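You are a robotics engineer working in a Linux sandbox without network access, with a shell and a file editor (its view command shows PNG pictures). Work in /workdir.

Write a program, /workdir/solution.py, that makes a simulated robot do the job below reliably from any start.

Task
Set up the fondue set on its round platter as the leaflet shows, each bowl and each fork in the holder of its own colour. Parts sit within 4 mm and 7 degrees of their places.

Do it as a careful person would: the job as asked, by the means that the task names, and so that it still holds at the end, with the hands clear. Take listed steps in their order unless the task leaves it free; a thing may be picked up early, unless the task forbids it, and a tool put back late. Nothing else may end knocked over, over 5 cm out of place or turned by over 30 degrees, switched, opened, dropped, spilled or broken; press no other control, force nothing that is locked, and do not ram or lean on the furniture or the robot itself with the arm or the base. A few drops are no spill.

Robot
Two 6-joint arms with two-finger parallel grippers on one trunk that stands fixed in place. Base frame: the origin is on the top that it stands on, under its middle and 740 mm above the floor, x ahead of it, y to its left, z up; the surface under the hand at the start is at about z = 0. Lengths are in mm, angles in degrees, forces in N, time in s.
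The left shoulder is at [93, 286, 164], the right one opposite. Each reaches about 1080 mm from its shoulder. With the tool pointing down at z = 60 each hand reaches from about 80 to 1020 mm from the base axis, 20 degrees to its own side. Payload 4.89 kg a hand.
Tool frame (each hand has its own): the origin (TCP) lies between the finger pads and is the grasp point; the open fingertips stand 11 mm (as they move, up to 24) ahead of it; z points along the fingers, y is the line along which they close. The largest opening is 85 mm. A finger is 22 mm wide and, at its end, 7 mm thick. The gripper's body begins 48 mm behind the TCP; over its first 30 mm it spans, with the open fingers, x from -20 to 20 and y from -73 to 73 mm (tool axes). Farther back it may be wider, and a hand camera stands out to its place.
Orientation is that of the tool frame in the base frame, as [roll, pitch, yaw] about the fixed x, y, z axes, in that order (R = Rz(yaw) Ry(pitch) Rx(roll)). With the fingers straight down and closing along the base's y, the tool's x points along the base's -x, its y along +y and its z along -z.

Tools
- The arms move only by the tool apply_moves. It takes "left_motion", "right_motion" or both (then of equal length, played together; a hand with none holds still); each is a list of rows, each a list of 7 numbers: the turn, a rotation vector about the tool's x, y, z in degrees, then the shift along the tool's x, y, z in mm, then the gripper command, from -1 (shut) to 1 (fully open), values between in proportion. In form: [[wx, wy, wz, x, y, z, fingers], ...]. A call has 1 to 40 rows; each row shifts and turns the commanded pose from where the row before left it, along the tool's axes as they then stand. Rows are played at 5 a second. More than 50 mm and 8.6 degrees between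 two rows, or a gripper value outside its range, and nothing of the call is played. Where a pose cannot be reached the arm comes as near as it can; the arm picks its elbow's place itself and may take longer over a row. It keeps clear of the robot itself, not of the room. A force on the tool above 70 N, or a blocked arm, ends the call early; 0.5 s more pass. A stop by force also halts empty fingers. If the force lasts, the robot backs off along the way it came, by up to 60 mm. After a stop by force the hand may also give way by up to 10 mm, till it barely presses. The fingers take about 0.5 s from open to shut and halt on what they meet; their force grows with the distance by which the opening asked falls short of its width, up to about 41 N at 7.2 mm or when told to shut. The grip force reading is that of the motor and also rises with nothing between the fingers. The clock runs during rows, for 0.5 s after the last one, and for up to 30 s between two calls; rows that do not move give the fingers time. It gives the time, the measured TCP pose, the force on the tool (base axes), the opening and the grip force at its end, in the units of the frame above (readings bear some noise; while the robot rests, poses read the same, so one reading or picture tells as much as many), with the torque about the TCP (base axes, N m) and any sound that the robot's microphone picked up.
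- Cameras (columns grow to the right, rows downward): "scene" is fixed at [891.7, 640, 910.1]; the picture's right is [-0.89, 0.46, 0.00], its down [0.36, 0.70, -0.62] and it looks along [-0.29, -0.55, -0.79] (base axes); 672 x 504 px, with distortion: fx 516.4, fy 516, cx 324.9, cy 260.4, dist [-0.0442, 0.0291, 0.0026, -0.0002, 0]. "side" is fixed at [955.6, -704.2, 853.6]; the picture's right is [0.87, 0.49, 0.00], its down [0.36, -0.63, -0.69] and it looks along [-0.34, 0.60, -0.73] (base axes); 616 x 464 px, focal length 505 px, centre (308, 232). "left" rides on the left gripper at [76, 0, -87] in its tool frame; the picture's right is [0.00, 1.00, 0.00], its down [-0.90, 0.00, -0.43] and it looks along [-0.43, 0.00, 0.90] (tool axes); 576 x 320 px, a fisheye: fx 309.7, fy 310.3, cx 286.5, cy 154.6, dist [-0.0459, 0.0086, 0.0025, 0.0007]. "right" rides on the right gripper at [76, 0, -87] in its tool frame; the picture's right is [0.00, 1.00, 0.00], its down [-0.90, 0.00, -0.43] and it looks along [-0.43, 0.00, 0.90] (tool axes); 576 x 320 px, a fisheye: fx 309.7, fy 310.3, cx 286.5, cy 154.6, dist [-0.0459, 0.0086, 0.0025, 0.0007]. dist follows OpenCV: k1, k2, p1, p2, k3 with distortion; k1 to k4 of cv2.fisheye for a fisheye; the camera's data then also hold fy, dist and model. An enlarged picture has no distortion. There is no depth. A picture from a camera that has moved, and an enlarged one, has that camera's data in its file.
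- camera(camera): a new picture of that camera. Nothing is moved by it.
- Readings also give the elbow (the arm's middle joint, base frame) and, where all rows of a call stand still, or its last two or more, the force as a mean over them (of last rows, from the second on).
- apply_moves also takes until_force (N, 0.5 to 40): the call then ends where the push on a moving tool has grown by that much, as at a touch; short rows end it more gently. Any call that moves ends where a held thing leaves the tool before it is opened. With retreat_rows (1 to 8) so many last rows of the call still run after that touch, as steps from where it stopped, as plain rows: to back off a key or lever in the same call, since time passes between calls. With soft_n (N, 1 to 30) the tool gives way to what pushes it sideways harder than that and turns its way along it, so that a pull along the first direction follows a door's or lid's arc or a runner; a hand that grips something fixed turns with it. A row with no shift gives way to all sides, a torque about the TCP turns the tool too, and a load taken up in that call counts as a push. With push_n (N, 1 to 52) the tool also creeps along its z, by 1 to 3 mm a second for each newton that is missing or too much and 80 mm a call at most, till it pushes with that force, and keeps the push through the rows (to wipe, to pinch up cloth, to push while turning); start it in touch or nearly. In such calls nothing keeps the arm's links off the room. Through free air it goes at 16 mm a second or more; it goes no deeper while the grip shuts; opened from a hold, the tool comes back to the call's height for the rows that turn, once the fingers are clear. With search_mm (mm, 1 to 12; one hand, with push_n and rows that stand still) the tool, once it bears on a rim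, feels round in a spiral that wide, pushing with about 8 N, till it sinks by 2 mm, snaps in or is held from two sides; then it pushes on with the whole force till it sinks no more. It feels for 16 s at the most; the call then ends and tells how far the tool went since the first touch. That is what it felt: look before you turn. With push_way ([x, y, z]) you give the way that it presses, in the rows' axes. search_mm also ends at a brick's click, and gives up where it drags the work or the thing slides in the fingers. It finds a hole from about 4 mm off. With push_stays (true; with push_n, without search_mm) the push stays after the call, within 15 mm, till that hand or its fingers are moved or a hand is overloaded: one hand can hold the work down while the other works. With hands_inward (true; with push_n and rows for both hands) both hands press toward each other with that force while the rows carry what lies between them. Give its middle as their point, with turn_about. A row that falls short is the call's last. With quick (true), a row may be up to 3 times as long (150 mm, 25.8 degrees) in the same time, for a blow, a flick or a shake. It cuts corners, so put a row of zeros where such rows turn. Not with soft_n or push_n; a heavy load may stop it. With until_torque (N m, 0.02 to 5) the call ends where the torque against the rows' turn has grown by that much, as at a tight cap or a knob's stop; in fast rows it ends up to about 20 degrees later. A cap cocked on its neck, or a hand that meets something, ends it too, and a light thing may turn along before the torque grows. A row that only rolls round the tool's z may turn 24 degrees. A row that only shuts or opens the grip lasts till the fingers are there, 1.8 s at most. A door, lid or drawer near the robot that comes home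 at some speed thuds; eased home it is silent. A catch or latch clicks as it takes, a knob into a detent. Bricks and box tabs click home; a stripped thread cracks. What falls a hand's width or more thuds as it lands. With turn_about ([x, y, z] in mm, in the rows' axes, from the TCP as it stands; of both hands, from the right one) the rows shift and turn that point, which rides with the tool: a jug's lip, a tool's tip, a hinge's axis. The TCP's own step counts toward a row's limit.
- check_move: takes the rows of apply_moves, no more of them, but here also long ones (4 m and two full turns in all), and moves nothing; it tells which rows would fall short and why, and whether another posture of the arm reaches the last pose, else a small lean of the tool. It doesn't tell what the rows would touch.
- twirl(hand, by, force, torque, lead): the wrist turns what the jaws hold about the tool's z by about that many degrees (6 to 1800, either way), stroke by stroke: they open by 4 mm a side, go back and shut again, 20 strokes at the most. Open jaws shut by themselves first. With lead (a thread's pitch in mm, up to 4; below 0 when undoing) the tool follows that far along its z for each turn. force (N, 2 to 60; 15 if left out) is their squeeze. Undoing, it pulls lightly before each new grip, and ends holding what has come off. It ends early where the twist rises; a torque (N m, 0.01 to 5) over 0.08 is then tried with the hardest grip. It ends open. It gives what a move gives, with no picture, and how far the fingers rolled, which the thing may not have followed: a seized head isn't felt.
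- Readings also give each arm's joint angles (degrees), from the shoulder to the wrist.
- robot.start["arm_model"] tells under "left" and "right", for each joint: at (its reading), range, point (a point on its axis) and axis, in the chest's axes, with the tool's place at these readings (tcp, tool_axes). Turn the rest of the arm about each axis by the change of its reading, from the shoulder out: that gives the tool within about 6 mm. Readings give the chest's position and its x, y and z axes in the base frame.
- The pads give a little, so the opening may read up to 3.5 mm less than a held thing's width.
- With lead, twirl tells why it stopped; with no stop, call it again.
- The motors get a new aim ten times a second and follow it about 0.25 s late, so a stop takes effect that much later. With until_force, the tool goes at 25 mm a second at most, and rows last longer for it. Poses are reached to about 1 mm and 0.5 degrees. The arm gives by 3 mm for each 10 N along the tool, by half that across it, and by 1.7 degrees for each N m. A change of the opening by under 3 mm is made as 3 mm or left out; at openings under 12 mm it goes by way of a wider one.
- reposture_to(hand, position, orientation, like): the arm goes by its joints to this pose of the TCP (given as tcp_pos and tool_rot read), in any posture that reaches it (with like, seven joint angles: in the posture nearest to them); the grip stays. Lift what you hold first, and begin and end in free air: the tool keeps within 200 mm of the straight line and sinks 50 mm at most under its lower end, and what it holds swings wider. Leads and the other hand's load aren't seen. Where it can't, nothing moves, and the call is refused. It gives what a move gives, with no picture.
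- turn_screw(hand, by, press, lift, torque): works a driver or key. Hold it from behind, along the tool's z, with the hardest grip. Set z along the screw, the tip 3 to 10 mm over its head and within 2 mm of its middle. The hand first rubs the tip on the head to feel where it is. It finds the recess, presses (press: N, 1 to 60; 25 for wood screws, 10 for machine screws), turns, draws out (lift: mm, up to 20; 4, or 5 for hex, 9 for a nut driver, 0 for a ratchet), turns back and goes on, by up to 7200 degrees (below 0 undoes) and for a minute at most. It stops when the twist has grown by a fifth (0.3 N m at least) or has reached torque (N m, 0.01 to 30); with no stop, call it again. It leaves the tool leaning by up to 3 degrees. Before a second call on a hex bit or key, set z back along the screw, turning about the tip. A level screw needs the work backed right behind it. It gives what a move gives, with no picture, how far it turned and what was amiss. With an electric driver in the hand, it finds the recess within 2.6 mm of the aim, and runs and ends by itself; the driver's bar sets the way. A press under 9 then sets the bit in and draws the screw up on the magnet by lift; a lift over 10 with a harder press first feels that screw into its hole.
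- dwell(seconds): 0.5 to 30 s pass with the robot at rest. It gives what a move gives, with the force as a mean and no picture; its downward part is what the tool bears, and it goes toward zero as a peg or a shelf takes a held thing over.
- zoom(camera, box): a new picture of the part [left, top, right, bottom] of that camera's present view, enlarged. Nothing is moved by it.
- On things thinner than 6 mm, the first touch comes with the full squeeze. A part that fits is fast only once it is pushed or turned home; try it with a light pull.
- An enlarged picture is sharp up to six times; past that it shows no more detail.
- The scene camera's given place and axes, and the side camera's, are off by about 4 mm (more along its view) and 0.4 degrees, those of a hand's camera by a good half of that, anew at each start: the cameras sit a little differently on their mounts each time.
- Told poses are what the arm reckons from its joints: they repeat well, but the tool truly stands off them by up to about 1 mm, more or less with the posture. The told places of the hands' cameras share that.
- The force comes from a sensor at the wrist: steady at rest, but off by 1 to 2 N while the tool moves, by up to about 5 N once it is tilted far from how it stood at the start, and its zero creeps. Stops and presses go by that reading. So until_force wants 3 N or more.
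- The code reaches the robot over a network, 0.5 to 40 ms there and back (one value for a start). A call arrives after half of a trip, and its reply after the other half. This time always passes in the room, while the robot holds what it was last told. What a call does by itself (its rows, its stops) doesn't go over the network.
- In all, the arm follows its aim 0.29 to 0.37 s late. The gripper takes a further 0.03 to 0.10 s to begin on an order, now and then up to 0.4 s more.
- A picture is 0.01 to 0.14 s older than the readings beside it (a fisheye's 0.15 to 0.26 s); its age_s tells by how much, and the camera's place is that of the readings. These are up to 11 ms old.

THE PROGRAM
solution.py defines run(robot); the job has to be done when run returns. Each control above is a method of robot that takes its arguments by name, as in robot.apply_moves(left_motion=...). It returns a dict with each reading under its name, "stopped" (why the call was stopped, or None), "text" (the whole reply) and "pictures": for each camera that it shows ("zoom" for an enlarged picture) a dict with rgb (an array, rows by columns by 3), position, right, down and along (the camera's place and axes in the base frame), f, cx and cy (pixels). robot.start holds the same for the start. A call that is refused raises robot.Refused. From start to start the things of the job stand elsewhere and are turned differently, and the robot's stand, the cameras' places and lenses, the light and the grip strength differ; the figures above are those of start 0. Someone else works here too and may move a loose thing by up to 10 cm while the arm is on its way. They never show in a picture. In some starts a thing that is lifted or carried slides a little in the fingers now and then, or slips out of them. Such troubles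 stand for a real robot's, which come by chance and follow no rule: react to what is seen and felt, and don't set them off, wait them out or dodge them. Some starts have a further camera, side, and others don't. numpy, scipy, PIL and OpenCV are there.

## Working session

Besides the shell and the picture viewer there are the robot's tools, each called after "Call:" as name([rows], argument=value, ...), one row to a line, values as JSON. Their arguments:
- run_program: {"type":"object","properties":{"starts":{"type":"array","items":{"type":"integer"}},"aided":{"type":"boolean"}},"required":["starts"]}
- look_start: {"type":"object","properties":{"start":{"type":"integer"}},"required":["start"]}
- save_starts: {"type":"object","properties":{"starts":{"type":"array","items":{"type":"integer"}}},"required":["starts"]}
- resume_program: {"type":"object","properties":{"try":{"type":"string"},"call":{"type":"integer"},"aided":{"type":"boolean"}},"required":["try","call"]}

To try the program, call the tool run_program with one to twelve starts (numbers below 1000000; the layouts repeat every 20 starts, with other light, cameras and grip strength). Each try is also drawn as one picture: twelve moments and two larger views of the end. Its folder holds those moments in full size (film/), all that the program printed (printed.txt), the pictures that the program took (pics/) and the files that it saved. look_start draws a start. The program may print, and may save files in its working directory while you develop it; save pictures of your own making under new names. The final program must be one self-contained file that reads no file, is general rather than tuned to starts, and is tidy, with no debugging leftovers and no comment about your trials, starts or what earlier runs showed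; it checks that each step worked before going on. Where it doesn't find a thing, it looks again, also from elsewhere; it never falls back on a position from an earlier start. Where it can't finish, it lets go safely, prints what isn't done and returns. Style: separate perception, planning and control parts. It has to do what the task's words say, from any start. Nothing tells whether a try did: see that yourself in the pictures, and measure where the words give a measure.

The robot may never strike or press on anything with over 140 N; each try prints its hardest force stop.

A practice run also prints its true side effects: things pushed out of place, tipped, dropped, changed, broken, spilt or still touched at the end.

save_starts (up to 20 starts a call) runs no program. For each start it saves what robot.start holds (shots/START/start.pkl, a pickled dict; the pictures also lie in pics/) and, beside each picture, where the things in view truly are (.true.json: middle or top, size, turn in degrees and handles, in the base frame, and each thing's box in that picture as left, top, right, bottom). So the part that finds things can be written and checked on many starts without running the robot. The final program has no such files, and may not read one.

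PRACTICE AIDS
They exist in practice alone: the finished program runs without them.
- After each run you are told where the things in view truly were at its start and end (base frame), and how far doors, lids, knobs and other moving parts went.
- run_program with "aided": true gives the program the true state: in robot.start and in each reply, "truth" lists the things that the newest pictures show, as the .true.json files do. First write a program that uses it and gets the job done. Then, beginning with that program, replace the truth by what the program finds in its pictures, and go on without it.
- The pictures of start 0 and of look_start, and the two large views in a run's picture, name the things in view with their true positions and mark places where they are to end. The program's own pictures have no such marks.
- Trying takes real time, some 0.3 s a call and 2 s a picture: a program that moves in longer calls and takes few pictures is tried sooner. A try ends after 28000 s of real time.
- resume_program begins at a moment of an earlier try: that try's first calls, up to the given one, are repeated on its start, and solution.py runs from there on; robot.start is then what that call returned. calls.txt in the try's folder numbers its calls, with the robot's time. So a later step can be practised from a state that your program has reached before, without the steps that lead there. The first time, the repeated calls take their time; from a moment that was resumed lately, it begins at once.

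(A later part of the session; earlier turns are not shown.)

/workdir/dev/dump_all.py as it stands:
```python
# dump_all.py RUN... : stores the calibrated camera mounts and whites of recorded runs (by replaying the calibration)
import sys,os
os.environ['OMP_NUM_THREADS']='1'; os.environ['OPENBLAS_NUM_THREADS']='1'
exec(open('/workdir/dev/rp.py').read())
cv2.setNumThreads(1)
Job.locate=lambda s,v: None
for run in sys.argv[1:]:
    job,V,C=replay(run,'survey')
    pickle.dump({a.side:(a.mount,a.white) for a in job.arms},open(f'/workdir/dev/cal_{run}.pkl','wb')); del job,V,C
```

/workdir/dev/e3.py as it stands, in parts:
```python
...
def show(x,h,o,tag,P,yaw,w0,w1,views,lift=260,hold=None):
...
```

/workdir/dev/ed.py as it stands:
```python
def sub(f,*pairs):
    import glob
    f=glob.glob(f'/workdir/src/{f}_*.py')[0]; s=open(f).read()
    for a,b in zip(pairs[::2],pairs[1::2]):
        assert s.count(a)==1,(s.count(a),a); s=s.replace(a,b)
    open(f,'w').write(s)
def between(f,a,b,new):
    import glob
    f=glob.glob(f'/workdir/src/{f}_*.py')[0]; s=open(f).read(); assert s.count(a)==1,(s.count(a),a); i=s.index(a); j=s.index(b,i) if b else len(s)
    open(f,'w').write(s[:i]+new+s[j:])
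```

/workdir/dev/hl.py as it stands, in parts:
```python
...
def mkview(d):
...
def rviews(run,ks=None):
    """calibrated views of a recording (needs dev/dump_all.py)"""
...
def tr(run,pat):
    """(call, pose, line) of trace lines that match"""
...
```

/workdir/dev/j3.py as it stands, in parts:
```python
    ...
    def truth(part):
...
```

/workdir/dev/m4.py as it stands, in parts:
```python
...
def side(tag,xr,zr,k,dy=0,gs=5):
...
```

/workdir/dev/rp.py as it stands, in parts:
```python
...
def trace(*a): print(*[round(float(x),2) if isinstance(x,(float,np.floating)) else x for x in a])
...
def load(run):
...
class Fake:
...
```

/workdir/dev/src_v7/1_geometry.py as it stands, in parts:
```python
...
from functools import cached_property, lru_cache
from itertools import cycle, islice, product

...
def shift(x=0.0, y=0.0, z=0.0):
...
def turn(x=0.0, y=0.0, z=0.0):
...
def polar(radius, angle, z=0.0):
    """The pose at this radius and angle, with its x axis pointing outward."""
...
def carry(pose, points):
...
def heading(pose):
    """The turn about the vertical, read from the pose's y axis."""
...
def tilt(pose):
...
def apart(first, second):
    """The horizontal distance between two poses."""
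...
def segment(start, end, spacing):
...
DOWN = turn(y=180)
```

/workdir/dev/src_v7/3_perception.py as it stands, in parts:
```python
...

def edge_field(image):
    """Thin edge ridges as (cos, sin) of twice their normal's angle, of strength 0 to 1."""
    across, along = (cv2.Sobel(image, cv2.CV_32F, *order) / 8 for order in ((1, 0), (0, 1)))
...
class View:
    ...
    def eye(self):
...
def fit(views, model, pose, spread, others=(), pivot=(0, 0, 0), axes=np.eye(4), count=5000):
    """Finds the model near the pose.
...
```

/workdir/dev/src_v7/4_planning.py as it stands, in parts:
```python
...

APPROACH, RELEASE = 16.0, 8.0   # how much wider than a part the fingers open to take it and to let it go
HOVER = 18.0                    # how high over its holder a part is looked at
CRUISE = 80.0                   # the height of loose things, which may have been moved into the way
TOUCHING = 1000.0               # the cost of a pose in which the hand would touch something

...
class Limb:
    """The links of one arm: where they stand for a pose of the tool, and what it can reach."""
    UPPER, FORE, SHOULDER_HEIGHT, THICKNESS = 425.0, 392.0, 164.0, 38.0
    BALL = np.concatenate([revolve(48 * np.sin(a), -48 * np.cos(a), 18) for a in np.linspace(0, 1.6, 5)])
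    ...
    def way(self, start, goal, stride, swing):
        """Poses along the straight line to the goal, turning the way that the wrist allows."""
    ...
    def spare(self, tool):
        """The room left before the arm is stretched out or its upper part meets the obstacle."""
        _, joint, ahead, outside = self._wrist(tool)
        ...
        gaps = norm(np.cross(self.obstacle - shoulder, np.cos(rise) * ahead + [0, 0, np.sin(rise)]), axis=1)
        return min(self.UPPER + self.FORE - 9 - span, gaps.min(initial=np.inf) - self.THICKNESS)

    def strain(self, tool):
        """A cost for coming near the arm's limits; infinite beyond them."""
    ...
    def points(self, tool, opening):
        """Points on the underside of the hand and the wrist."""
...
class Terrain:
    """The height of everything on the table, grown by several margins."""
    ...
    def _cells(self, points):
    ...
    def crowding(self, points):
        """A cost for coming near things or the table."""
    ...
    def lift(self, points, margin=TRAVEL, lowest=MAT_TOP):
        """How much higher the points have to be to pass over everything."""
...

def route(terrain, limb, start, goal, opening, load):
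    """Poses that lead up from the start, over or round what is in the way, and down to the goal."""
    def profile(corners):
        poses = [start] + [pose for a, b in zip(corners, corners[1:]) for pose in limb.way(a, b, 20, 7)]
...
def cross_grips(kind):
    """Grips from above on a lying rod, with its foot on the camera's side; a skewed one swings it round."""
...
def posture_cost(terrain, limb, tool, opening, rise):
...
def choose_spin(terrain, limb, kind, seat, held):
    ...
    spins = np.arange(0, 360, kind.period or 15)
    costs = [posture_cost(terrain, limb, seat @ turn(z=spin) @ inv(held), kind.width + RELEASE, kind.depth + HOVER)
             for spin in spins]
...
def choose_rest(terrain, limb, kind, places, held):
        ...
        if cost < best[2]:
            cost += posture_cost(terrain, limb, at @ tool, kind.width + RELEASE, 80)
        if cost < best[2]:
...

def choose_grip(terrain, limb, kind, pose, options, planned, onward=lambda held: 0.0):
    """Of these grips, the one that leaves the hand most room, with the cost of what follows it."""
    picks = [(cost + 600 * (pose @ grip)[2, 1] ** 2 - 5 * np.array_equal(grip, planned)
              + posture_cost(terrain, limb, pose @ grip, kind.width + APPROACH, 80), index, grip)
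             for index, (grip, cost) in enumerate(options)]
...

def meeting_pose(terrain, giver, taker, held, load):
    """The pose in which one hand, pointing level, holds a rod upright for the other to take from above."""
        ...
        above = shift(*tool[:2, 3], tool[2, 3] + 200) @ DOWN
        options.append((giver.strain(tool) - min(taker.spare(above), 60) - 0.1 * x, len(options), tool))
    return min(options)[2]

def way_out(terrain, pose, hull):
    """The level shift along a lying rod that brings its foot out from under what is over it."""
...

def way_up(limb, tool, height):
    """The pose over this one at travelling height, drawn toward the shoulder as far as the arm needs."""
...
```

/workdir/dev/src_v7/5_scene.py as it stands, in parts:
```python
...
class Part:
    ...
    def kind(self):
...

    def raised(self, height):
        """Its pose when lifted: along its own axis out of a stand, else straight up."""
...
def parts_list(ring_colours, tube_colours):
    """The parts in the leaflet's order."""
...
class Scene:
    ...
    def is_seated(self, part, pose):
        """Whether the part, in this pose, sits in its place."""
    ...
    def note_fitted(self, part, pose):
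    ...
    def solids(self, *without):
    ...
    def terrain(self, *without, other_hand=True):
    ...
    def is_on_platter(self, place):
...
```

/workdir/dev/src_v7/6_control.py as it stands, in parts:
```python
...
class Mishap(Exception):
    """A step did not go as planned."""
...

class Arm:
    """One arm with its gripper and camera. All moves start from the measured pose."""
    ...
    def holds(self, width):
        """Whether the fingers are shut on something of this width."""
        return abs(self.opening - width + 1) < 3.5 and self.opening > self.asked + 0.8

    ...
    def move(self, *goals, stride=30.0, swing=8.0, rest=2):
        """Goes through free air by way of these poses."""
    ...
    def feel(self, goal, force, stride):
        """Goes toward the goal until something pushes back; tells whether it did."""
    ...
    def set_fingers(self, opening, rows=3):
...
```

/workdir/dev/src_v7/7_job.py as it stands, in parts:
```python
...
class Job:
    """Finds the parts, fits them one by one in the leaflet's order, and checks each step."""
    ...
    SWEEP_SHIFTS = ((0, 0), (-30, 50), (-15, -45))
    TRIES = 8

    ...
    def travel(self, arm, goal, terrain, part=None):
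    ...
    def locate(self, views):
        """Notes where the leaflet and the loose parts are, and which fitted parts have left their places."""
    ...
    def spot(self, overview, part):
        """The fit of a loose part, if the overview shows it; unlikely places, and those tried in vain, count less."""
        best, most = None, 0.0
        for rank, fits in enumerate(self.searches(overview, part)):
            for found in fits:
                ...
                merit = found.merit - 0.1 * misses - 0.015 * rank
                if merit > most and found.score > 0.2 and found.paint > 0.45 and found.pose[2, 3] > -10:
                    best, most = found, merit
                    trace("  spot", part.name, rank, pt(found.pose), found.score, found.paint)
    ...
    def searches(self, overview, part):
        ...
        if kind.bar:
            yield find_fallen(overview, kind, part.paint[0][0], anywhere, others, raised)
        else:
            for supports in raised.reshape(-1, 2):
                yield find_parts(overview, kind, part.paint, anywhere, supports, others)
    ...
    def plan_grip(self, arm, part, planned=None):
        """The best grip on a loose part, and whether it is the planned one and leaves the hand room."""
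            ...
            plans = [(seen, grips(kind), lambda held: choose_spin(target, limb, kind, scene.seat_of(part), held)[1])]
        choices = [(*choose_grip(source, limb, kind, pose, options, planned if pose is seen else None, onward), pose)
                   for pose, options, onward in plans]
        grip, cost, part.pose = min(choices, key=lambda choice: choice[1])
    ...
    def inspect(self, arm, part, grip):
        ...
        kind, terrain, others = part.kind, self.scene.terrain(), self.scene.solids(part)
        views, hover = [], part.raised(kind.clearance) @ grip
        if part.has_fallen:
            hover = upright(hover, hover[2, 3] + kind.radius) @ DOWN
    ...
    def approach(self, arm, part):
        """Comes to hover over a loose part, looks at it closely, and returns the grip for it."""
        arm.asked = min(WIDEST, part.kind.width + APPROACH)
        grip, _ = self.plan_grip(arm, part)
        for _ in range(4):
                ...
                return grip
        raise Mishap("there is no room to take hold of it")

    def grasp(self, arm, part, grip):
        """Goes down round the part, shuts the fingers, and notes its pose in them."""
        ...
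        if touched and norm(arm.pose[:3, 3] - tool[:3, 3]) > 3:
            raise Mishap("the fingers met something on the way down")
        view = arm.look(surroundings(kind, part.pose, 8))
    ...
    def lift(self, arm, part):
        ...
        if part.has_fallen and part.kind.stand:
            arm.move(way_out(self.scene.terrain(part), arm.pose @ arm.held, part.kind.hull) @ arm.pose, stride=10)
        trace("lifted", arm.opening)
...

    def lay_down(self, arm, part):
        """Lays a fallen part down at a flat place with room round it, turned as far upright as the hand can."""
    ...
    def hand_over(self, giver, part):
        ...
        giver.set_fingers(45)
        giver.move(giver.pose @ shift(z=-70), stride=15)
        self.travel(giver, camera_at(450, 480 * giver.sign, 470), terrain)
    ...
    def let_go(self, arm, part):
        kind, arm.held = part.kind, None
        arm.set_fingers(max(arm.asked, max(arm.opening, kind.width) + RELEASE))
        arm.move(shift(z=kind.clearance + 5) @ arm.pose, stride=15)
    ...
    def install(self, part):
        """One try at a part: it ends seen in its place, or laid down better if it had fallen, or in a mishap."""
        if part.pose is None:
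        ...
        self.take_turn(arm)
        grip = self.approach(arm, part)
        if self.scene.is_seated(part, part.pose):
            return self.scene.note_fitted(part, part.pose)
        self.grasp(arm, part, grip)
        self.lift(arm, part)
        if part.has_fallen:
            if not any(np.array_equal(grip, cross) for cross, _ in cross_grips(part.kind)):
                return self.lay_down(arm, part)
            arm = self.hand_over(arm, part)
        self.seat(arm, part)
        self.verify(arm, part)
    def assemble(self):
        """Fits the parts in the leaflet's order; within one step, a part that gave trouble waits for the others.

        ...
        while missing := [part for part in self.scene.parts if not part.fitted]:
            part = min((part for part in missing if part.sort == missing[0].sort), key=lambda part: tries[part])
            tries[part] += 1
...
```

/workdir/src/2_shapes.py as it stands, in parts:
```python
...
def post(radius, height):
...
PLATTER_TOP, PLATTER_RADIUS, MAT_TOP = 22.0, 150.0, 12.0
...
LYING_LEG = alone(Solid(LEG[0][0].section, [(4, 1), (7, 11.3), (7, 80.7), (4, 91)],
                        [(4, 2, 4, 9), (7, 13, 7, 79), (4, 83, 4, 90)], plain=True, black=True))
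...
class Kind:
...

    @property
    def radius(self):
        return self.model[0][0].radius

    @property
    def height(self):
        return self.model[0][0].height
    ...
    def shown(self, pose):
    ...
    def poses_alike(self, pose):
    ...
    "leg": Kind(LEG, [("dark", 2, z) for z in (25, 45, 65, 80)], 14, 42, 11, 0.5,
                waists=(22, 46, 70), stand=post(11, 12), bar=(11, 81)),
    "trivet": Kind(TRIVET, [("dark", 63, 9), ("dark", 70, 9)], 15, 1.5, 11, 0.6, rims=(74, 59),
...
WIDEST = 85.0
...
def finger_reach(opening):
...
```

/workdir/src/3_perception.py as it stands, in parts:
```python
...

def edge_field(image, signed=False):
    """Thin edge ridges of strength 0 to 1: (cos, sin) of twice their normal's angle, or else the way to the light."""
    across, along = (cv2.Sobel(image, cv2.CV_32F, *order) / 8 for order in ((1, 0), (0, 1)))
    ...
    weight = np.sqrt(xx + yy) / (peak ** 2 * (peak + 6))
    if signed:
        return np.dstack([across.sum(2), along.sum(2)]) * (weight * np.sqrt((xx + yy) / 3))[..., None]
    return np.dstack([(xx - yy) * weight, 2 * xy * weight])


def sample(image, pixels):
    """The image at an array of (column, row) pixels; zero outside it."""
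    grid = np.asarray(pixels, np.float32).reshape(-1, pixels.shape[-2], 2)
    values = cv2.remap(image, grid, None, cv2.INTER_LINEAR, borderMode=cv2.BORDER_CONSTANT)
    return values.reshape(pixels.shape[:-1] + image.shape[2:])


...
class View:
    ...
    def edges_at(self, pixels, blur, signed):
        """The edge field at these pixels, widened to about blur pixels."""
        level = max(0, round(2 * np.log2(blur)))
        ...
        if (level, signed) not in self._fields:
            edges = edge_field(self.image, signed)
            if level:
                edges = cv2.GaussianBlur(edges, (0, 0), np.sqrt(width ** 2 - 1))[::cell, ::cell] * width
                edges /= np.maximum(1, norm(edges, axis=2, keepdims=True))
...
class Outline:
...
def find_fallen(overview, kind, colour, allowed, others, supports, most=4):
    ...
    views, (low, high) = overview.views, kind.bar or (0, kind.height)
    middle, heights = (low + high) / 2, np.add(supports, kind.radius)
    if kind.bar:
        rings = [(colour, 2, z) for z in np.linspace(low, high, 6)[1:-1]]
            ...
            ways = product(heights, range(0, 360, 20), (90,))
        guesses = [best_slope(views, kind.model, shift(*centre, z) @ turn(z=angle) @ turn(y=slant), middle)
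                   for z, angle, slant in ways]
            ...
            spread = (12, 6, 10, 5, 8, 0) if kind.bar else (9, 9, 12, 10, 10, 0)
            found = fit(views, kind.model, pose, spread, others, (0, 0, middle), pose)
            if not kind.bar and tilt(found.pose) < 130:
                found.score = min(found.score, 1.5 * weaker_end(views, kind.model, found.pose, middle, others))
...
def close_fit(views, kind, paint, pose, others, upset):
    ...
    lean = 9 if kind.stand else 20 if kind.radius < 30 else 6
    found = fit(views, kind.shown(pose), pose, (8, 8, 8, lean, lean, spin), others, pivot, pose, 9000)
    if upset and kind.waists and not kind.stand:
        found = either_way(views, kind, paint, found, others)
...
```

```bash
cd /workdir && cat > /tmp/e.py <<'E'
exec(open('dev/ed.py').read())
sub(3,'''def edge_field(image, signed=False):
    """Thin edge ridges of strength 0 to 1: (cos, sin) of twice their normal's angle, or else the way to the light."""''',
'''def edge_field(image):
    """Thin edge ridges as (cos, sin) of twice their normal's angle, of strength 0 to 1."""''',
'''    if signed:
        return np.dstack([across.sum(2), along.sum(2)]) * (weight * np.sqrt((xx + yy) / 3))[..., None]
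    return np.dstack([(xx - yy) * weight, 2 * xy * weight])
''','''    return np.dstack([(xx - yy) * weight, 2 * xy * weight])


def brightening(image, width):
    """Which way and how steeply the picture gets lighter over about this many pixels, of strength 0 to 1."""
    light = cv2.GaussianBlur(np.log(image[..., 0] + 6), (0, 0), width) * 0.375 * float(np.hypot(width, 1.2))
    slope = np.dstack([cv2.Sobel(light, cv2.CV_32F, *order) for order in ((1, 0), (0, 1))])
    return slope / np.sqrt(1 + (slope ** 2).sum(2, keepdims=True))
''',
'''        """The edge field at these pixels, widened to about blur pixels."""''','''        """The edge field, or if signed the brightening, at these pixels, widened to about blur pixels."""''',
'''            edges = edge_field(self.image, signed)
            if level:
''','''            edges = brightening(self.image, width)[::cell, ::cell] if signed else edge_field(self.image)
            if level and not signed:
''',
'''        guesses = [best_slope(views, kind.model, shift''','''        guesses = [best_slope(views, model, shift''',
'''            found = fit(views, kind.model, pose, spread, others, (0, 0, middle), pose)
''','''            found = fit(views, model, pose, spread, others, (0, 0, middle), pose)
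''',
'''    middle, heights = (low + high) / 2, np.add(supports, kind.radius)
''','''    model, middle, heights = kind.shown(turn(y=90)), (low + high) / 2, np.add(supports, kind.radius)
''',
'''    found = fit(views, kind.shown(pose), pose, (8, 8, 8, lean, lean, spin), others, pivot, pose, 9000)
''','''    if kind.shown(pose) is LYING_LEG:
        return fit(views, LYING_LEG, pose, (20, 14, 20, 8, 22, 0), others, (0, 0, kind.height / 2), pose, 20000)
    found = fit(views, kind.shown(pose), pose, (8, 8, 8, lean, lean, spin), others, pivot, pose, 9000)
''')
E
python3 /tmp/e.py; cat > dev/dump_sweeps.py <<'E'
exec(open('/workdir/dev/hl.py').read())
import os; os.makedirs('/workdir/dev/sw',exist_ok=True)
run=sys.argv[1]; want=[int(a) for a in sys.argv[2:]]
V=rviews(run,{k for n in want for k in range(n-40,n+1)}); C=load(run); lines=open(f'/workdir/runs/{run}/trace.txt').read().split('\n')
for n in want:
    ks=[k for k in sorted(V) if n-40<=k<=n and V[k].eye[2]>440][-12:]; truth={}
    for k in ks:
        T=C[k][2].get('truth') or []; T=T.get('things',[]) if isinstance(T,dict) else T
        for t in T: truth[t['name'],tuple(np.round(np.array(t['centre'])/4))]=t
    vs=[dict(rgb=C[k][2]['pictures']['zoom']['rgb'],f=V[k].focal,c=V[k].centre,tool=V[k].tool,mount=V[k].mount,opening=V[k].opening,white=V[k].white) for k in ks]
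    done=[]; name=None
    for l in lines:
        if l and int(l[1:].split()[0])<=n:
            m=re.search(r'\] grip (.*?) \(',l); name=m[1] if m else name
            if ' verify ' in l: done.append(name)
            if 'does not sit' in l: done.pop()
    pickle.dump(dict(views=vs,truth=list(truth.values()),done=done,platter=[t for k,t,_ in tr(run,'stock') if k<=n][-1]),open(f'/workdir/dev/sw/{run}_{n}.pkl','wb')); print(run,n,len(ks),done)
E
for r in 1 3 5 8 12 17; do echo "== $r"; grep "DROP\|MISHAP\| stock" runs/037_start$r/trace.txt | awk '{s=$1" "$3; if($3!="stock") s=s" "$4" "$5" "$6" "$7; printf "%s; ", s}' | sed 's/\[//g; s/MISHAP/M/g; s/ stock/s/g' | cut -c1-1500; echo; done
```

```text
== 1
83 DROP tin 9 17 (517.1; 83 M tin dropped  ; 116s; 168s; 212s; 281 DROP leg 13 28 (613.0; 281 M leg dropped  ; 312s; 318 M leg it is not; 349s; 425s; 495 DROP red bowl 17 31; 495 M red bowl dropped ; 526s; 603 M purple bowl the left; 636s; 689 DROP pan 10 31 (482.7; 689 M pan dropped  ; 722s; 730 M pan the fingers do; 763s; 771 M pan the fingers do; 804s; 812 M pan the fingers do; 845s; 853 M pan the fingers do; 886s; 894 M pan the fingers do; 927s; 935 M pan the fingers do; 968s; 976 M pan the fingers do; 1009s; 

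== 3
143 DROP leg 25 28 (562.8; 143 M leg dropped  ; 174s; 192 M leg there is no; 223s; 265 M leg it is not; 298s; 314 M leg there is no; 347s; 448 M red bowl the left; 479s; 548 DROP purple bowl 5 21; 548 M purple bowl dropped ; 579s; 652 DROP guard 19 28 (514.6; 652 M guard dropped  ; 683s; 691 M guard the fingers met; 722s; 730 M guard the fingers met; 761s; 769 M guard the fingers met; 800s; 808 M guard the fingers met; 839s; 847 M guard the fingers met; 878s; 886 M guard the fingers met; 917s; 925 M guard the fingers met; 956s; 984 M yellow fork it does; 1015s; 1027 DROP red fork 25 41; 1027 M red fork dropped ; 1058s; 1211s; 1235 M red fork the left; 1274s; 1298 M red fork the left; 1337s; 1362 M red fork the left; 1401s; 1410 M red fork the fingers; 1441s; 1469 M red fork the left; 1508s; 1514 M red fork it is; 1545s; 

== 5
123 DROP leg 12 25 (552.3; 123 M leg dropped  ; 154s; 201 M leg the platter is; 235s; 262 M leg it is not; 295s; 311 M leg there is no; 344s; 348 M leg it is not; 381s; 387 M leg it is not; 418s; 424 M leg it is not; 455s; 461 M leg it is not; 492s; 498 M leg it is not; 529s; 545 M leg there is no; 578s; 581 M leg the left hand; 612s; 618 M leg it is not; 649s; 652 M leg the left hand; 683s; 687 M leg it is not; 720s; 726 M leg it is not; 757s; 763 M leg it is not; 794s; 

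== 8
162 DROP leg 6 31 (666.6; 162 M leg dropped  ; 193s; 199 M leg it is not; 230s; 236 M leg it is not; 267s; 270 M leg the left hand; 301s; 307 M leg it is not; 338s; 342 M leg it is not; 375s; 381 M leg it is not; 412s; 418 M leg it is not; 449s; 

== 12
106 DROP crown 18 31 (597.0; 106 M crown dropped  ; 139s; 187s; 217s; 247s; 247 M crown it was not; 280s; 310s; 340s; 340 M crown it was not; 373s; 403s; 433s; 433 M crown it was not; 466s; 496s; 526s; 526 M crown it was not; 559s; 589s; 619s; 619 M crown it was not; 652s; 682s; 712s; 712 M crown it was not; 745s; 775s; 805s; 817 DROP leg 18 26 (484.9; 817 M leg dropped  ; 848s; 885 M leg there is no; 916s; 1051 DROP green bowl 8 23; 1051 M green bowl dropped ; 1081s; 1106 M purple bowl it is; 1137s; 1189 DROP pan 9 32 (513.4; 1189 M pan dropped  ; 1222s; 1351 DROP purple fork 13 27; 1351 M purple fork dropped ; 1382s; 1388 M cup it is not; 1419s; 1425 M cup it is not; 1456s; 1486s; 1516s; 1522 M cup it is not; 1553s; 1583s; 1613s; 1619 M cup it is not; 1650s; 1680s; 1710s; 1716 M cup it is not; 1747s; 1777s; 1807s; 1813 M cup it is not; 1844s; 1874s; 1904s; 1910 M cup it is not; 1941s; 1971s; 2001s; 2007 M cup it is not; 2038s; 2068s; 2098s; 

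== 17
64 DROP cup 16 19 (544.8; 64 M cup dropped  ; 97s; 152 DROP leg 15 26 (525.1; 152 M leg dropped  ; 183s; 224 M leg there is no; 255s; 280 M leg it is not; 311s; 322 M leg the fingers do; 353s; 371 M leg there is no; 402s; 420 M leg there is no; 451s; 457 M leg it is not; 488s; 506 M leg there is no; 537s; 540 M leg the left hand; 571s; 
```

```bash
cd /workdir && (python3 dev/dump_sweeps.py 037_start1 312 349 425 526; python3 dev/dump_sweeps.py 037_start3 174 223 298 683 1058 1211 1274 1401;  python3 dev/dump_sweeps.py 037_start5 154 235 295; python3 dev/dump_sweeps.py 037_start8 193 230; python3 dev/dump_sweeps.py 037_start12 139 848 1382; python3 dev/dump_sweeps.py 037_start17 183 255 311) | cut -c1-110
cat > dev/sweeptest.py <<'E'
exec(open('/workdir/dev/hl.py').read())
START=pickle.load(open('/workdir/shots/0/start.pkl','rb'))
def setup(name):
    d=pickle.load(open(f'/workdir/dev/sw/{name}.pkl','rb')); vs=[mkview(v) for v in d['views']]
    job=Job(Fake([('start',{},START)])); sc=job.scene; sc.platter=d['platter']
    sc.parts=parts_list(['red','yellow','green','blue','purple'],['green','blue','purple','red','yellow'])
    for p in sc.parts:
        if p.name in d['done']: d['done'].remove(p.name); p.pose,p.fitted=p.seat,True
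    return job,vs,d
if __name__=='__main__' and len(sys.argv)>1 and sys.argv[0].endswith('sweeptest.py'):
    sort=sys.argv[1]; show=trace
    for name in sys.argv[2:]:
        job,vs,d=setup(name); print('==',name,[(t['centre'],t.get('tilt')) for t in d['truth'] if sort in t['name'] and (t.get('tilt') or sort=='crown')])
        for p in job.scene.parts: p.upset=p.sort==sort
        trace=lambda *a: show(*a) if len(a)>1 and sort in str(a[1]) and 'spot' in a[0] and ('t0.0' not in a[3] or sort!='leg') else None
        t0=time.process_time(); job.locate(vs)
        print('   ->',[(carry(p.pose,(0,0,p.kind.height/2)).round(),round(tilt(p.pose))) if p.pose is not None else None for p in job.scene.parts if p.sort==sort and not p.fitted and (p.pose is None or tilt(p.pose)>15 or sort=='crown')],round(time.process_time()-t0))
E
python3 dev/sweeptest.py leg 037_start1_{312,349,425} 037_start3_{174,223,298} 037_start5_{154,235,295} 037_start8_{193,230} 037_start12_848 037_start17_{183,255,311} | cut -c1-170
```

```text
037_start1 312 12 ['cup', 'tin', 'crown', 'leg']
037_start1 349 12 ['cup', 'tin', 'crown', 'leg']
037_start1 425 12 ['cup', 'tin', 'crown', 'leg', 'leg']
037_start1 526 12 ['cup', 'tin', 'crown', 'leg', 'leg', 'leg', 'trivet']
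037_start3 174 12 ['cup', 'tin', 'crown', 'leg']
037_start3 223 12 ['cup', 'tin', 'crown', 'leg']
037_start3 298 12 ['cup', 'tin', 'crown', 'leg', 'leg']
037_start3 683 12 ['cup', 'tin', 'crown', 'leg', 'leg', 'leg', 'leg', 'trivet', 'yellow bowl', 'green bowl', '
037_start3 1058 12 ['cup', 'tin', 'crown', 'leg', 'leg', 'leg', 'leg', 'trivet', 'yellow bowl', 'green bowl', 
037_start3 1211 12 ['cup', 'tin', 'crown', 'leg', 'leg', 'leg', 'leg', 'trivet', 'yellow bowl', 'green bowl', 
037_start3 1274 12 ['cup', 'tin', 'crown', 'leg', 'leg', 'leg', 'leg', 'trivet', 'yellow bowl', 'green bowl', 
037_start3 1401 12 ['cup', 'tin', 'crown', 'leg', 'leg', 'leg', 'leg', 'trivet', 'yellow bowl', 'green bowl', 
037_start5 154 12 ['cup', 'tin', 'crown']
037_start5 235 12 ['cup', 'tin', 'crown', 'leg']
037_start5 295 12 ['cup', 'tin', 'crown', 'leg', 'leg']
037_start8 193 12 ['cup', 'tin', 'crown', 'leg', 'leg']
037_start8 230 12 ['cup', 'tin', 'crown', 'leg', 'leg']
037_start12 139 12 ['cup', 'tin']
037_start12 848 12 ['cup', 'tin']
037_start12 1382 12 ['cup', 'tin', 'leg', 'leg', 'leg', 'trivet', 'red bowl', 'yellow bowl', 'blue bowl', 'gre
037_start17 183 12 ['tin', 'crown']
037_start17 255 12 ['tin', 'crown', 'leg']
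037_start17 311 12 ['tin', 'crown', 'leg', 'leg']
Still running in the background as job /tmp/bash_jobs.1000/9cb11cb51da8 (pid 22033).
```

```bash
tail -n +24 /tmp/bash_jobs.1000/9cb11cb51da8/stdout; cat /tmp/bash_jobs.1000/9cb11cb51da8/stderr
```

```text
== 037_start1_312 [([617.0, 139.0, 23.0], 64)]
  spot leg 2 (628.4 180.4 19.8 h-101.1 t98.0) 0.6 0.94
  spot leg 2 (609.1 91.3 4.5 h76.9 t82.4) 0.64 0.89
  spot leg 2 (630.4 180.0 14.4 h-104.7 t91.7) 0.65 0.92
   -> [(array([619., 136.,  13.]), 92)] 40
== 037_start1_349 [([617.0, 139.0, 23.0], 64)]
  spot leg 2 (631.7 176.6 4.3 h-110.2 t64.0) 0.7 1.0
  spot leg 2 (602.6 99.1 44.6 h69.8 t116.0) 0.7 1.0
   -> [(array([617., 138.,  24.]), 116)] 42
== 037_start1_425 [([418.0, 213.0, 19.0], 90)]
  spot leg 2 (383.7 241.4 18.9 h-39.9 t89.9) 0.66 0.95
  spot leg 2 (454.3 182.4 19.0 h140.1 t90.1) 0.66 0.95
   -> [(array([419., 212.,  19.]), 90)] 38
== 037_start3_174 [([462.0, -54.0, 33.0], 97), ([585.0, -3.0, 29.0], 90)]
  spot leg 2 (463.4 -99.0 30.4 h92.0 t99.4) 0.58 1.0
  spot leg 2 (460.2 -8.2 15.3 h-88.0 t80.5) 0.59 1.0
  spot leg 2 (566.9 -45.7 29.4 h67.0 t90.3) 0.66 0.99
  spot leg 2 (602.9 38.9 28.9 h-113.0 t89.7) 0.66 0.99
  spot leg 2 (566.8 -45.6 29.9 h66.8 t90.9) 0.66 0.99
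  spot leg 2 (463.4 -99.1 30.5 h92.0 t99.2) 0.59 1.0
   -> [(array([462., -54.,  23.]), 99), (array([585.,  -3.,  29.]), 91)] 50
== 037_start3_223 [([462.0, -54.0, 33.0], 97), ([585.0, -3.0, 29.0], 90)]
  spot leg 2 (461.6 -8.7 35.3 h-89.1 t94.6) 0.65 1.0
  spot leg 2 (603.0 39.0 28.3 h-113.2 t89.3) 0.67 0.97
  spot leg 2 (602.9 38.9 29.0 h-113.1 t90.0) 0.67 0.97
  spot leg 2 (461.7 -8.8 36.1 h-89.2 t94.9) 0.62 1.0
  spot leg 2 (463.1 -100.3 27.2 h90.9 t84.6) 0.63 1.0
   -> [(array([462., -55.,  32.]), 85), (array([585.,  -3.,  29.]), 90)] 54
== 037_start3_298 [([462.0, -57.0, 33.0], 97), ([585.0, -3.0, 29.0], 90)]
  spot leg 2 (602.8 38.8 28.9 h-113.1 t89.7) 0.7 0.96
  spot leg 2 (566.8 -45.8 29.4 h66.9 t90.3) 0.7 0.96
  spot leg 2 (462.4 -11.1 38.9 h-90.4 t96.8) 0.67 1.0
  spot leg 2 (461.8 -102.5 28.0 h89.6 t83.3) 0.68 1.0
   -> [(array([462., -57.,  33.]), 83), (array([585.,  -4.,  29.]), 90)] 52
== 037_start5_154 [([556.0, 145.0, 29.0], 90)]
  spot leg 2 (568.0 101.3 30.6 h103.3 t90.7) 0.52 0.95
   -> [(array([557., 146.,  30.]), 91)] 42
== 037_start5_235 [([587.0, -28.0, 29.0], 90)]
  spot leg 1 (575.5 63.2 21.4 h61.5 t0.2) 0.4 1.0
  spot leg 2 (600.6 16.7 26.6 h-105.9 t87.2) 0.6 0.88
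  spot leg 2 (575.5 -71.7 31.0 h74.2 t92.7) 0.6 0.88
  spot leg 2 (575.8 -71.7 29.8 h74.5 t90.8) 0.6 0.88
   -> [(array([588., -27.,  29.]), 91)] 134
== 037_start5_295 [([587.0, -28.0, 29.0], 90)]
  spot leg 2 (600.3 16.6 30.7 h-105.5 t91.7) 0.62 1.0
  spot leg 2 (575.7 -72.1 27.8 h74.5 t88.3) 0.62 1.0
  spot leg 2 (467.9 -76.7 15.6 h85.1 t72.7) 0.21 0.74
  spot leg 2 (467.3 -76.0 13.1 h83.9 t72.0) 0.24 0.75
  spot leg 2 (586.7 -23.5 34.7 h-101.1 t108.6) 0.46 0.73
  spot leg 2 (569.8 -109.8 4.6 h78.8 t71.4) 0.51 0.74
  spot leg 2 (566.8 -107.9 4.2 h75.2 t71.1) 0.63 0.7
   -> [(array([578., -66.,  19.]), 71), (array([588., -28.,  29.]), 88)] 53
== 037_start8_193 [([612.0, 334.0, 19.0], 90)]
  spot leg 2 (588.5 295.9 28.7 h58.7 t100.6) 0.55 0.63
  spot leg 2 (635.5 373.2 11.9 h-121.3 t79.6) 0.55 0.63
  spot leg 3 (230.8 601.9 96.6 h-23.9 t44.5) 0.42 0.99
   -> [(array([261., 590., 129.]), 44)] 50
== 037_start8_230 [([612.0, 334.0, 19.0], 90)]
  spot leg 2 (635.3 373.5 14.0 h-120.3 t80.8) 0.53 0.69
  spot leg 2 (635.9 373.9 20.2 h-120.8 t91.8) 0.63 0.68
   -> [(array([612., 334.,  19.]), 92)] 45
== 037_start12_848 [([496.0, 38.0, 29.0], 90)]
  spot leg 2 (474.0 -2.4 28.9 h61.1 t89.7) 0.7 1.0
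  spot leg 2 (518.4 78.2 29.4 h-118.9 t90.3) 0.7 1.0
  spot leg 2 (518.4 78.2 29.0 h-118.9 t89.8) 0.7 1.0
   -> [(array([496.,  38.,  29.]), 90)] 79
== 037_start17_183 [([493.0, 156.0, 7.0], 90)]
  spot leg 2 (447.1 158.6 0.9 h-3.6 t79.9) 0.54 0.97
   -> [(array([492., 156.,   9.]), 80)] 65
== 037_start17_255 [([493.0, 156.0, 7.0], 90)]
  spot leg 2 (536.2 155.1 23.4 h178.1 t105.1) 0.47 1.0
  spot leg 2 (447.4 157.9 -0.3 h-2.2 t75.4) 0.47 0.99
  spot leg 2 (447.3 157.0 0.1 h-1.1 t75.4) 0.48 0.99
  spot leg 2 (514.3 159.3 6.5 h-176.6 t89.9) 0.33 0.83
  spot leg 3 (239.2 612.1 53.1 h-34.3 t40.7) 0.47 0.99
  spot leg 3 (239.3 612.1 53.0 h-30.3 t40.4) 0.47 0.99
   -> [(array([264., 596.,  88.]), 40), (array([492., 156.,  12.]), 75)] 85
== 037_start17_311 [([493.0, 156.0, 7.0], 90)]
  spot leg 2 (449.5 158.4 26.3 h-1.0 t89.5) 0.58 1.0
  spot leg 2 (541.8 156.7 25.3 h179.2 t91.4) 0.58 1.0
  spot leg 2 (451.2 158.7 33.8 h-2.2 t108.2) 0.58 1.0
   -> [(array([495., 157.,  19.]), 108)] 61
```

```bash
cd /workdir && cat > /tmp/e.py <<'E'
exec(open('dev/ed.py').read())
sub(1,'islice, product','islice, product, takewhile')
sub(2,'waists=(22, 46, 70)','waists=(22, 12, 46, 70, 80)')
sub(4,'''    UPPER, FORE, SHOULDER_HEIGHT, THICKNESS = 425.0, 392.0, 164.0, 38.0''','''    UPPER, FORE, FOLDED, SHOULDER_HEIGHT, THICKNESS = 425.0, 392.0, 210.0, 164.0, 38.0''',
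'''before the arm is stretched out or its upper part meets the obstacle''','''before the arm is stretched out or folded up, or its upper part meets the obstacle''',
'''self.FORE - 9 - span, gaps''','''self.FORE - 9 - span, span - self.FOLDED, gaps''',
'''        options.append((giver.strain(tool) - min(taker.spare(above), 60) - 0.1 * x, len(options), tool))''',
'''        strain = giver.strain(tool) + giver.strain(tool @ shift(z=-WITHDRAWAL))
        options.append((strain - min(taker.spare(above), 60) - 0.1 * x, len(options), tool))''',
'''TOUCHING = 1000.0 ''','''WITHDRAWAL = 70.0               # how far a hand draws back from a rod that it has handed over
TOUCHING = 1000.0 ''',
'''APPROACH, RELEASE = 16.0, 8.0   # how much wider than a part the fingers open to take it and to let it go''',
'''WIDE, NARROW = 16.0, 8.0        # how much wider than a part the fingers open: where there is room, and else''',
'def choose_grip(terrain, limb, kind, pose, options, planned, onward=lambda held: 0.0):','def choose_grip(terrain, limb, opening, pose, options, planned, onward):',
'pose @ grip, kind.width + APPROACH, 80)','pose @ grip, opening, 80)',
'inv(held), kind.width + RELEASE,','inv(held), kind.width + NARROW,',
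'at @ tool, kind.width + RELEASE,','at @ tool, kind.width + NARROW,')
between(4,'def way_out(','def way_up(','''def way_out(terrain, limb, kind, tool, held):
    """The tool's pose, drawn along a lying rod until its foot is out from under things, if the hand has room."""
    pose = tool @ held
    axis = carry(pose, segment((0, 0, 0), (0, 0, kind.height), 3))
    ways = takewhile(lambda way: terrain.crowding(limb.points(way @ tool, kind.width + NARROW)) < TOUCHING,
                     (shift(*length * pose[:2, 2]) for length in range(10, 130, 10)))
    return min([shift(), *ways], key=lambda way: terrain.lift(carry(way, axis), 4) + 0.3 * norm(way[:2, 3])) @ tool


''')
sub(5,'''    def raised(self''','''    @property
    def opening(self):
        """How far the fingers open to take it; a fallen part tends to lie close by something."""
        return min(WIDEST, self.kind.width + (NARROW if self.has_fallen else WIDE))

    def raised(self''')
sub(6,'return abs(self.opening - width + 1) < 3.5 and','return abs(self.opening - width) < 4.5 and')
sub(7,'giver.pose @ shift(z=-70)','giver.pose @ shift(z=-WITHDRAWAL)',
'kind.width) + RELEASE))','kind.width) + NARROW))',
'choose_grip(source, limb, kind, pose, options, planned if pose is seen else None, onward), pose)\n                   for',
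'choose_grip(source, limb, part.opening, pose, options, planned if pose is seen else None, onward),\n                    pose) for',
'        arm.asked = min(WIDEST, part.kind.width + APPROACH)\n','',
'        views, hover = [], part.raised(kind.clearance) @ grip\n','        arm.asked, views, hover = part.opening, [], part.raised(kind.clearance) @ grip\n',
'way_out(self.scene.terrain(part), arm.pose @ arm.held, part.kind.hull) @ arm.pose, stride=10)','way_out(self.scene.terrain(part), arm.limb, part.kind, arm.pose, arm.held), stride=10)',
'''within one step, a part that gave trouble waits for the others.''','''within one step, one that keeps failing waits for the others.''',
'''            part = min((part for part in missing if part.sort == missing[0].sort), key=lambda part: tries[part])''',
'''            part = min((part for part in missing if part.sort == missing[0].sort), key=lambda part: tries[part] // 3)''',
'TRIES = 8','TRIES = 9',
'''        best, most = None, 0.0
''','''        best, most, terrain = None, 0.0, self.scene.terrain(part)
''',
'''                if merit > most and found.score > 0.2 and found.paint > 0.45 and found.pose[2, 3] > -10:
''','''                rests = terrain.bears(carry(found.pose, part.kind.hull))
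                if merit > most and found.score > 0.2 and found.paint > 0.45 and rests:
''',
'''anywhere, others, raised)''','''anywhere, others, (low[2], *raised), 6)''',
'''in raised.reshape(-1, 2):''','''in (low[1:], *raised.reshape(-1, 2)):''')
sub(4,'''

def route(''','''
    def bears(self, points):
        """Whether a thing with these points rests on something, as nearly as views from afar can tell."""
        return points[:, 2].min() > -14 and self.lift(points - (0, 0, 12), 8) > 0


def route(''')
E
python3 /tmp/e.py && grep -n "RELEASE\|APPROACH" src/*.py dev/j7.py dev/j6.py; cat > dev/rodsim.py <<'E'
exec(open('/workdir/dev/sweeptest.py').read().split("if __name__")[0])
import os
sort=sys.argv[1]; name=sys.argv[2]; N=int(sys.argv[3]); trace=lambda *a:None
cache=f'/tmp/scene_{name}.pkl'
job,vs,d=setup(name); sc=job.scene
if not os.path.exists(cache):
    job.locate(vs); pickle.dump(([(p.pose,p.fitted) for p in sc.parts],[a for _,a in sc.stands],[s.height for s,_ in sc.stands],sc.flats,sc.leaflet,job.arms[0].limb.obstacle),open(cache,'wb'))
P,S,H,sc.flats,sc.leaflet,ob=pickle.load(open(cache,'rb')); del vs,d
for p,(a,b) in zip(sc.parts,P): p.pose,p.fitted=a,b
sc.stands=[(post(11,h),a) for a,h in zip(S,H)]
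for a in job.arms: a.limb.obstacle=ob
part=[p for p in sc.parts if p.sort==sort and not p.fitted][-1]; k=part.kind
keep=[p for p in sc.parts if p is not part and p.pose is not None and not(p.fitted and p.pose[2,3]>100)]
low=Terrain(np.vstack([carry(at,s.skin) for s,at in sc.solids(*[p for p in sc.parts if p not in keep])+sc.stands]))
rng=np.random.default_rng(0); hull=k.hull; mid=k.height/2 if sort=='leg' else 150
def free(T): p=carry(T,hull); return (low.levels[1][low._cells(p)]-1.6<p[:,2]).all()
res=Counter(); n=0
while n<N:
    x,y=rng.uniform(430,720),rng.uniform(-130,400); on=sc.is_on_platter(np.array([x,y])); z=22 if on else 12 if y>170 else 0
    T=shift(x,y,z+k.radius)@turn(z=rng.uniform(0,360))@turn(y=90)@shift(z=-mid)
    if not free(T): continue
    s=rng.choice([-1,1])
    for _ in range(int(rng.uniform(0,80))):
        U=T@shift(y=s); c=carry(U,(0,0,mid))
        if not free(U) or sc.is_on_platter(c[:2])!=on or (c[1]>170)!=(y>170): break
        T=U
    n+=1; part.pose=T; arm=min(job.arms,key=lambda arm:norm(carry(T,(0,0,k.tips))[:2]-arm.limb.base)); got=[]
    trace=lambda *a: got.append(a)
    try: g,_=job.plan_grip(arm,part); cost=got[-1][3]
    except Mishap: cost=np.inf
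    cross=cost<TOUCHING and any(np.array_equal(g,c) for c,_ in cross_grips(k))
    res['platter' if on else 'mat' if z else 'table','cross' if cross else 'loose' if cost<TOUCHING else 'NONE']+=1
    if cost>=TOUCHING: print('none',carry(inv(sc.platter)@T,(0,0,mid)).round(),round(np.degrees(np.arctan2(T[1,2],T[0,2]))),round(cost,0),flush=True)
print(sorted(res.items()))
E
time timeout 560 python3 dev/rodsim.py leg 037_start3_174 50
```

```text
none [113. -34.  29.] -49 1125.0
none [ 72. -29.  29.] -171 1137.0
none [141.  75.   7.] 117 1471.0
[(('mat', 'cross'), 24), (('mat', 'loose'), 2), (('platter', 'NONE'), 2), (('platter', 'cross'), 3), (('platter', 'loose'), 4), (('table', 'NONE'), 1), (('table', 'cross'), 14)]
real	1m6.543s
user	1m24.685s
sys	0m1.616s
```

```bash
cd /workdir && sed -i 's/    if not free(T): continue/    if not free(T) or (len(sys.argv)>4 and not on): continue/' dev/rodsim.py && (timeout 570 python3 dev/rodsim.py leg 037_start3_174 50 on > /tmp/r1.txt & timeout 570 python3 dev/rodsim.py fork 037_start3_1058 60 > /tmp/r2.txt; wait; cat /tmp/r1.txt /tmp/r2.txt)
```

```text
none [113. -34.  29.] -49 1125.0
none [ 72. -29.  29.] -171 1137.0
none [ 47. -23.  29.] -79 1175.0
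none [  15. -118.   29.] -62 1094.0
none [-19.  36.  29.] 24 1137.0
none [-83. -74.  29.] 101 1187.0
none [-78.  83.  29.] -30 1095.0
[(('platter', 'NONE'), 7), (('platter', 'cross'), 35), (('platter', 'loose'), 8)]
none [200. 413.  18.] 166 1149.0
none [142. 397.  18.] 17 1089.0
[(('mat', 'NONE'), 2), (('mat', 'cross'), 41), (('mat', 'loose'), 5), (('platter', 'loose'), 1), (('table', 'cross'), 10), (('table', 'loose'), 1)]
```

```bash
cd /workdir && cat > /tmp/e.py <<'E'
exec(open('dev/ed.py').read())
sub(4,'def meeting_pose(','''def choose_shove(terrain, limb, kind, pose, side):
    """The tool's poses before and after it pushes a lying rod out of a tight place by one end, rather to this side."""
    options = []
    for rod, aside, yaw in product(kind.poses_alike(pose), (-30, 0, 30), range(0, 360, 90)):
        bearing = np.degrees(np.arctan2(-rod[1, 2], -rod[0, 2]))
        behind = shift(*carry(rod, (0, 0, kind.height + 14))) @ turn(z=bearing)
        start = behind @ shift(0, aside / 10, finger_reach(0) - 3) @ turn(z=yaw) @ DOWN
        way = polar(45, bearing + aside)[:3, 3]
        hull = carry(shift(*0.8 * way[:2], 3) @ pose, kind.hull)
        cost = (sum(posture_cost(terrain, limb, shift(*share * way) @ start, 0, 80) for share in (0, 0.5, 1))
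                + 0.2 * terrain.crowding(hull) + 10 * max(0.0, hull[:, 0].max() - 720) - 20 * side * way @ pose[:3, 1] / 22)
        options.append((cost, len(options), start, shift(*way) @ start))
    cost, _, start, end = min(options)
    return (start, end) if cost < TOUCHING else None


def meeting_pose(''')
E
echo skip
```

```text
skip
```

```bash
cd /workdir && cat > /tmp/e.py <<'E'
exec(open('dev/ed.py').read())
sub(4,'def meeting_pose(','''def choose_shove(terrain, limb, kind, pose, flats):
    """The shut hand's poses before and after it pushes a lying rod out of a tight place by one of its ends.

    A rod on the bare table is pushed away from the flats, as it may lie along the edge of their mat.
    """
    options = []
    for rod, aside, yaw in product(kind.poses_alike(pose), (-30, 0, 30), range(0, 360, 90)):
        behind = shift(*carry(rod, (0, 0, kind.height + 14))) @ turn(z=heading(rod @ turn(y=90)))
        behind = behind @ turn(z=180 * (behind[:3, 0] @ rod[:3, 2] > 0))
        start = behind @ shift(0, aside / 10, finger_reach(0) - 3) @ turn(z=yaw) @ DOWN
        way = behind[:3, :3] @ polar(45, aside)[:3, 3]
        end, hull = shift(*way) @ start, carry(shift(*0.8 * way[:2], 3) @ pose, kind.hull)
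        cost = sum(posture_cost(terrain, limb, tool, 0, 80) for tool in (start, (start + end) / 2, end))
        cost += 0.2 * terrain.crowding(hull) + 10 * max(0.0, hull[:, 0].max() - 720) + 30 * (aside == 0)
        if flats and behind[2, 3] < MAT_TOP:
            cost += 2 * (min(apart(flat, start) for flat in flats) - min(apart(flat, end) for flat in flats))
        options.append((cost, len(options), start, end))
    cost, _, start, end = min(options)
    return (start, end) if cost < TOUCHING else None


def meeting_pose(''',
'''        behind = shift(*carry(rod, (0, 0, kind.height + 14))) @ turn(z=heading(rod @ turn(y=90)))
        behind = behind @ turn(z=180 * (behind[:3, 0] @ rod[:3, 2] > 0))
''','''        behind = shift(*carry(rod, (0, 0, kind.height + 14))) @ turn(z=np.degrees(np.arctan2(*-rod[1::-1, 2])))
''')
sub(6,'''class Arm:''','''class NoRoom(Mishap):
    """The fingers cannot get round a part."""


class Arm:''')
sub(7,'raise Mishap("there is no room to take hold of it")','raise NoRoom("there is no room to take hold of it")',
'raise Mishap("the fingers met something on the way down")','raise NoRoom("the fingers met something on the way down")',
'''    def lay_down(''','''    def shove(self, arm, part):
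        """Pushes a lying rod a little way with the fingertips, so that they get room to take it."""
        terrain = self.scene.terrain()
        poses = choose_shove(self.scene.terrain(part), arm.limb, part.kind, part.pose, self.scene.flats)
        if poses is None:
            raise Mishap("it is wedged in")
        arm.move(shift(z=40) @ arm.pose, stride=15)
        arm.set_fingers(0)
        self.travel(arm, shift(z=25) @ poses[0], terrain)
        met = arm.feel(poses[0], 4, 3) or arm.feel(poses[1], 4, 3)
        trace("shoved", pt(poses[0] @ DOWN), poses[1][:3, 3], met, arm.pose[:3, 3])
        arm.move(shift(z=40) @ arm.pose, stride=15)

    def lay_down(''',
'''        grip = self.approach(arm, part)
        if self.scene.is_seated(part, part.pose):
            return self.scene.note_fitted(part, part.pose)
        self.grasp(arm, part, grip)
''','''        try:
            grip = self.approach(arm, part)
            if self.scene.is_seated(part, part.pose):
                return self.scene.note_fitted(part, part.pose)
            self.grasp(arm, part, grip)
        except NoRoom:
            if part.has_fallen and part.kind.stand:
                return self.shove(arm, part)
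            raise
''',
'''it ends seen in its place, or laid down better if it had fallen, or in a mishap.''','''it ends seen in its place, or lying better if it had fallen, or in a mishap.''',
'''        met = arm.feel(poses[0], 4, 3) or arm.feel(poses[1], 4, 3)
        trace("shoved", pt(poses[0] @ DOWN), poses[1][:3, 3], met, arm.pose[:3, 3])
''','''        if not arm.feel(poses[0], 4, 3):
            arm.feel(poses[1], 4, 3)
        trace("shoved", pt(poses[0] @ DOWN), poses[1][:3, 3], arm.pose[:3, 3])
''')
E
python3 /tmp/e.py && sed -i "s/    if cost>=TOUCHING: print('none',/    if cost>=TOUCHING: part.pose=T; S=choose_shove(sc.terrain(part),arm.limb,k,T,sc.flats); print('none',S and (S[0][:3,3]-carry(T,(0,0,mid)),(S[1]-S[0])[:3,3]),/" dev/rodsim.py && timeout 570 python3 dev/rodsim.py leg 037_start3_174 50 on
```

```text
none (array([-39.16,  45.46,  21.33]), array([ 29.37, -34.09,   0.  ])) [113. -34.  29.] -49 1125.0
none None [ 72. -29.  29.] -171 1137.0
none None [ 47. -23.  29.] -79 1175.0
none (array([-28.16,  52.98,  21.33]), array([ 21.12, -39.73,   0.  ])) [  15. -118.   29.] -62 1094.0
none None [-19.  36.  29.] 24 1137.0
none None [-83. -74.  29.] 101 1187.0
none (array([ 51.8 , -30.27,  21.33]), array([-38.85,  22.7 ,   0.  ])) [-78.  83.  29.] -30 1095.0
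[(('platter', 'NONE'), 7), (('platter', 'cross'), 35), (('platter', 'loose'), 8)]
```

```bash
cd /workdir && cat > /tmp/e.py <<'E'
exec(open('dev/ed.py').read())
sub(4,'''    for rod, aside, yaw in product(kind.poses_alike(pose), (-30, 0, 30), range(0, 360, 90)):
''','''    for rod, aside, yaw, length, bite in product(kind.poses_alike(pose), (-35, -15, 15, 35), range(0, 360, 90),
                                                 (45, 26), (3, -0.6)):
''','kind.height + 14)','kind.height + (13 if yaw % 180 == 0 else 10))','shift(0, aside / 10, finger_reach(0) - 3)','shift(0, aside / 7, finger_reach(0) - bite)','polar(45, aside)','polar(length, aside)',
' + 30 * (aside == 0)',' - length - abs(aside) - 10 * bite',
'''        behind = shift(*carry(rod, (0, 0, kind.height + (13 if yaw % 180 == 0 else 10)))) @ turn(z=np.degrees(np.arctan2(*-rod[1::-1, 2])))
''','''        bearing = np.degrees(np.arctan2(*-rod[1::-1, 2]))
        behind = shift(*carry(rod, (0, 0, kind.height + (10 if yaw % 180 else 13)))) @ turn(z=bearing)
''','    return (start, end) if cost < TOUCHING else None','    return (start, end) if cost < 0.8 * TOUCHING else None')
E
python3 /tmp/e.py && timeout 570 python3 dev/rodsim.py leg 037_start3_174 50 on
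```

```text
none (array([ 42.3 , -41.44,  24.93]), array([-2.6 , 25.87,  0.  ])) [113. -34.  29.] -49 1125.0
none None [ 72. -29.  29.] -171 1137.0
none (array([ 15.39, -54.08,  24.93]), array([18.46, 41.04,  0.  ])) [ 47. -23.  29.] -79 1175.0
none (array([-28.18,  48.44,  24.93]), array([ 10.12, -43.85,   0.  ])) [  15. -118.   29.] -62 1094.0
none None [-19.  36.  29.] 24 1137.0
none (array([  9.04, -58.34,  24.93]), array([-11.35,  23.39,   0.  ])) [-83. -74.  29.] 101 1187.0
none (array([ 52.02, -27.92,  24.93]), array([-18.29,  18.48,   0.  ])) [-78.  83.  29.] -30 1095.0
[(('platter', 'NONE'), 7), (('platter', 'cross'), 35), (('platter', 'loose'), 8)]
```

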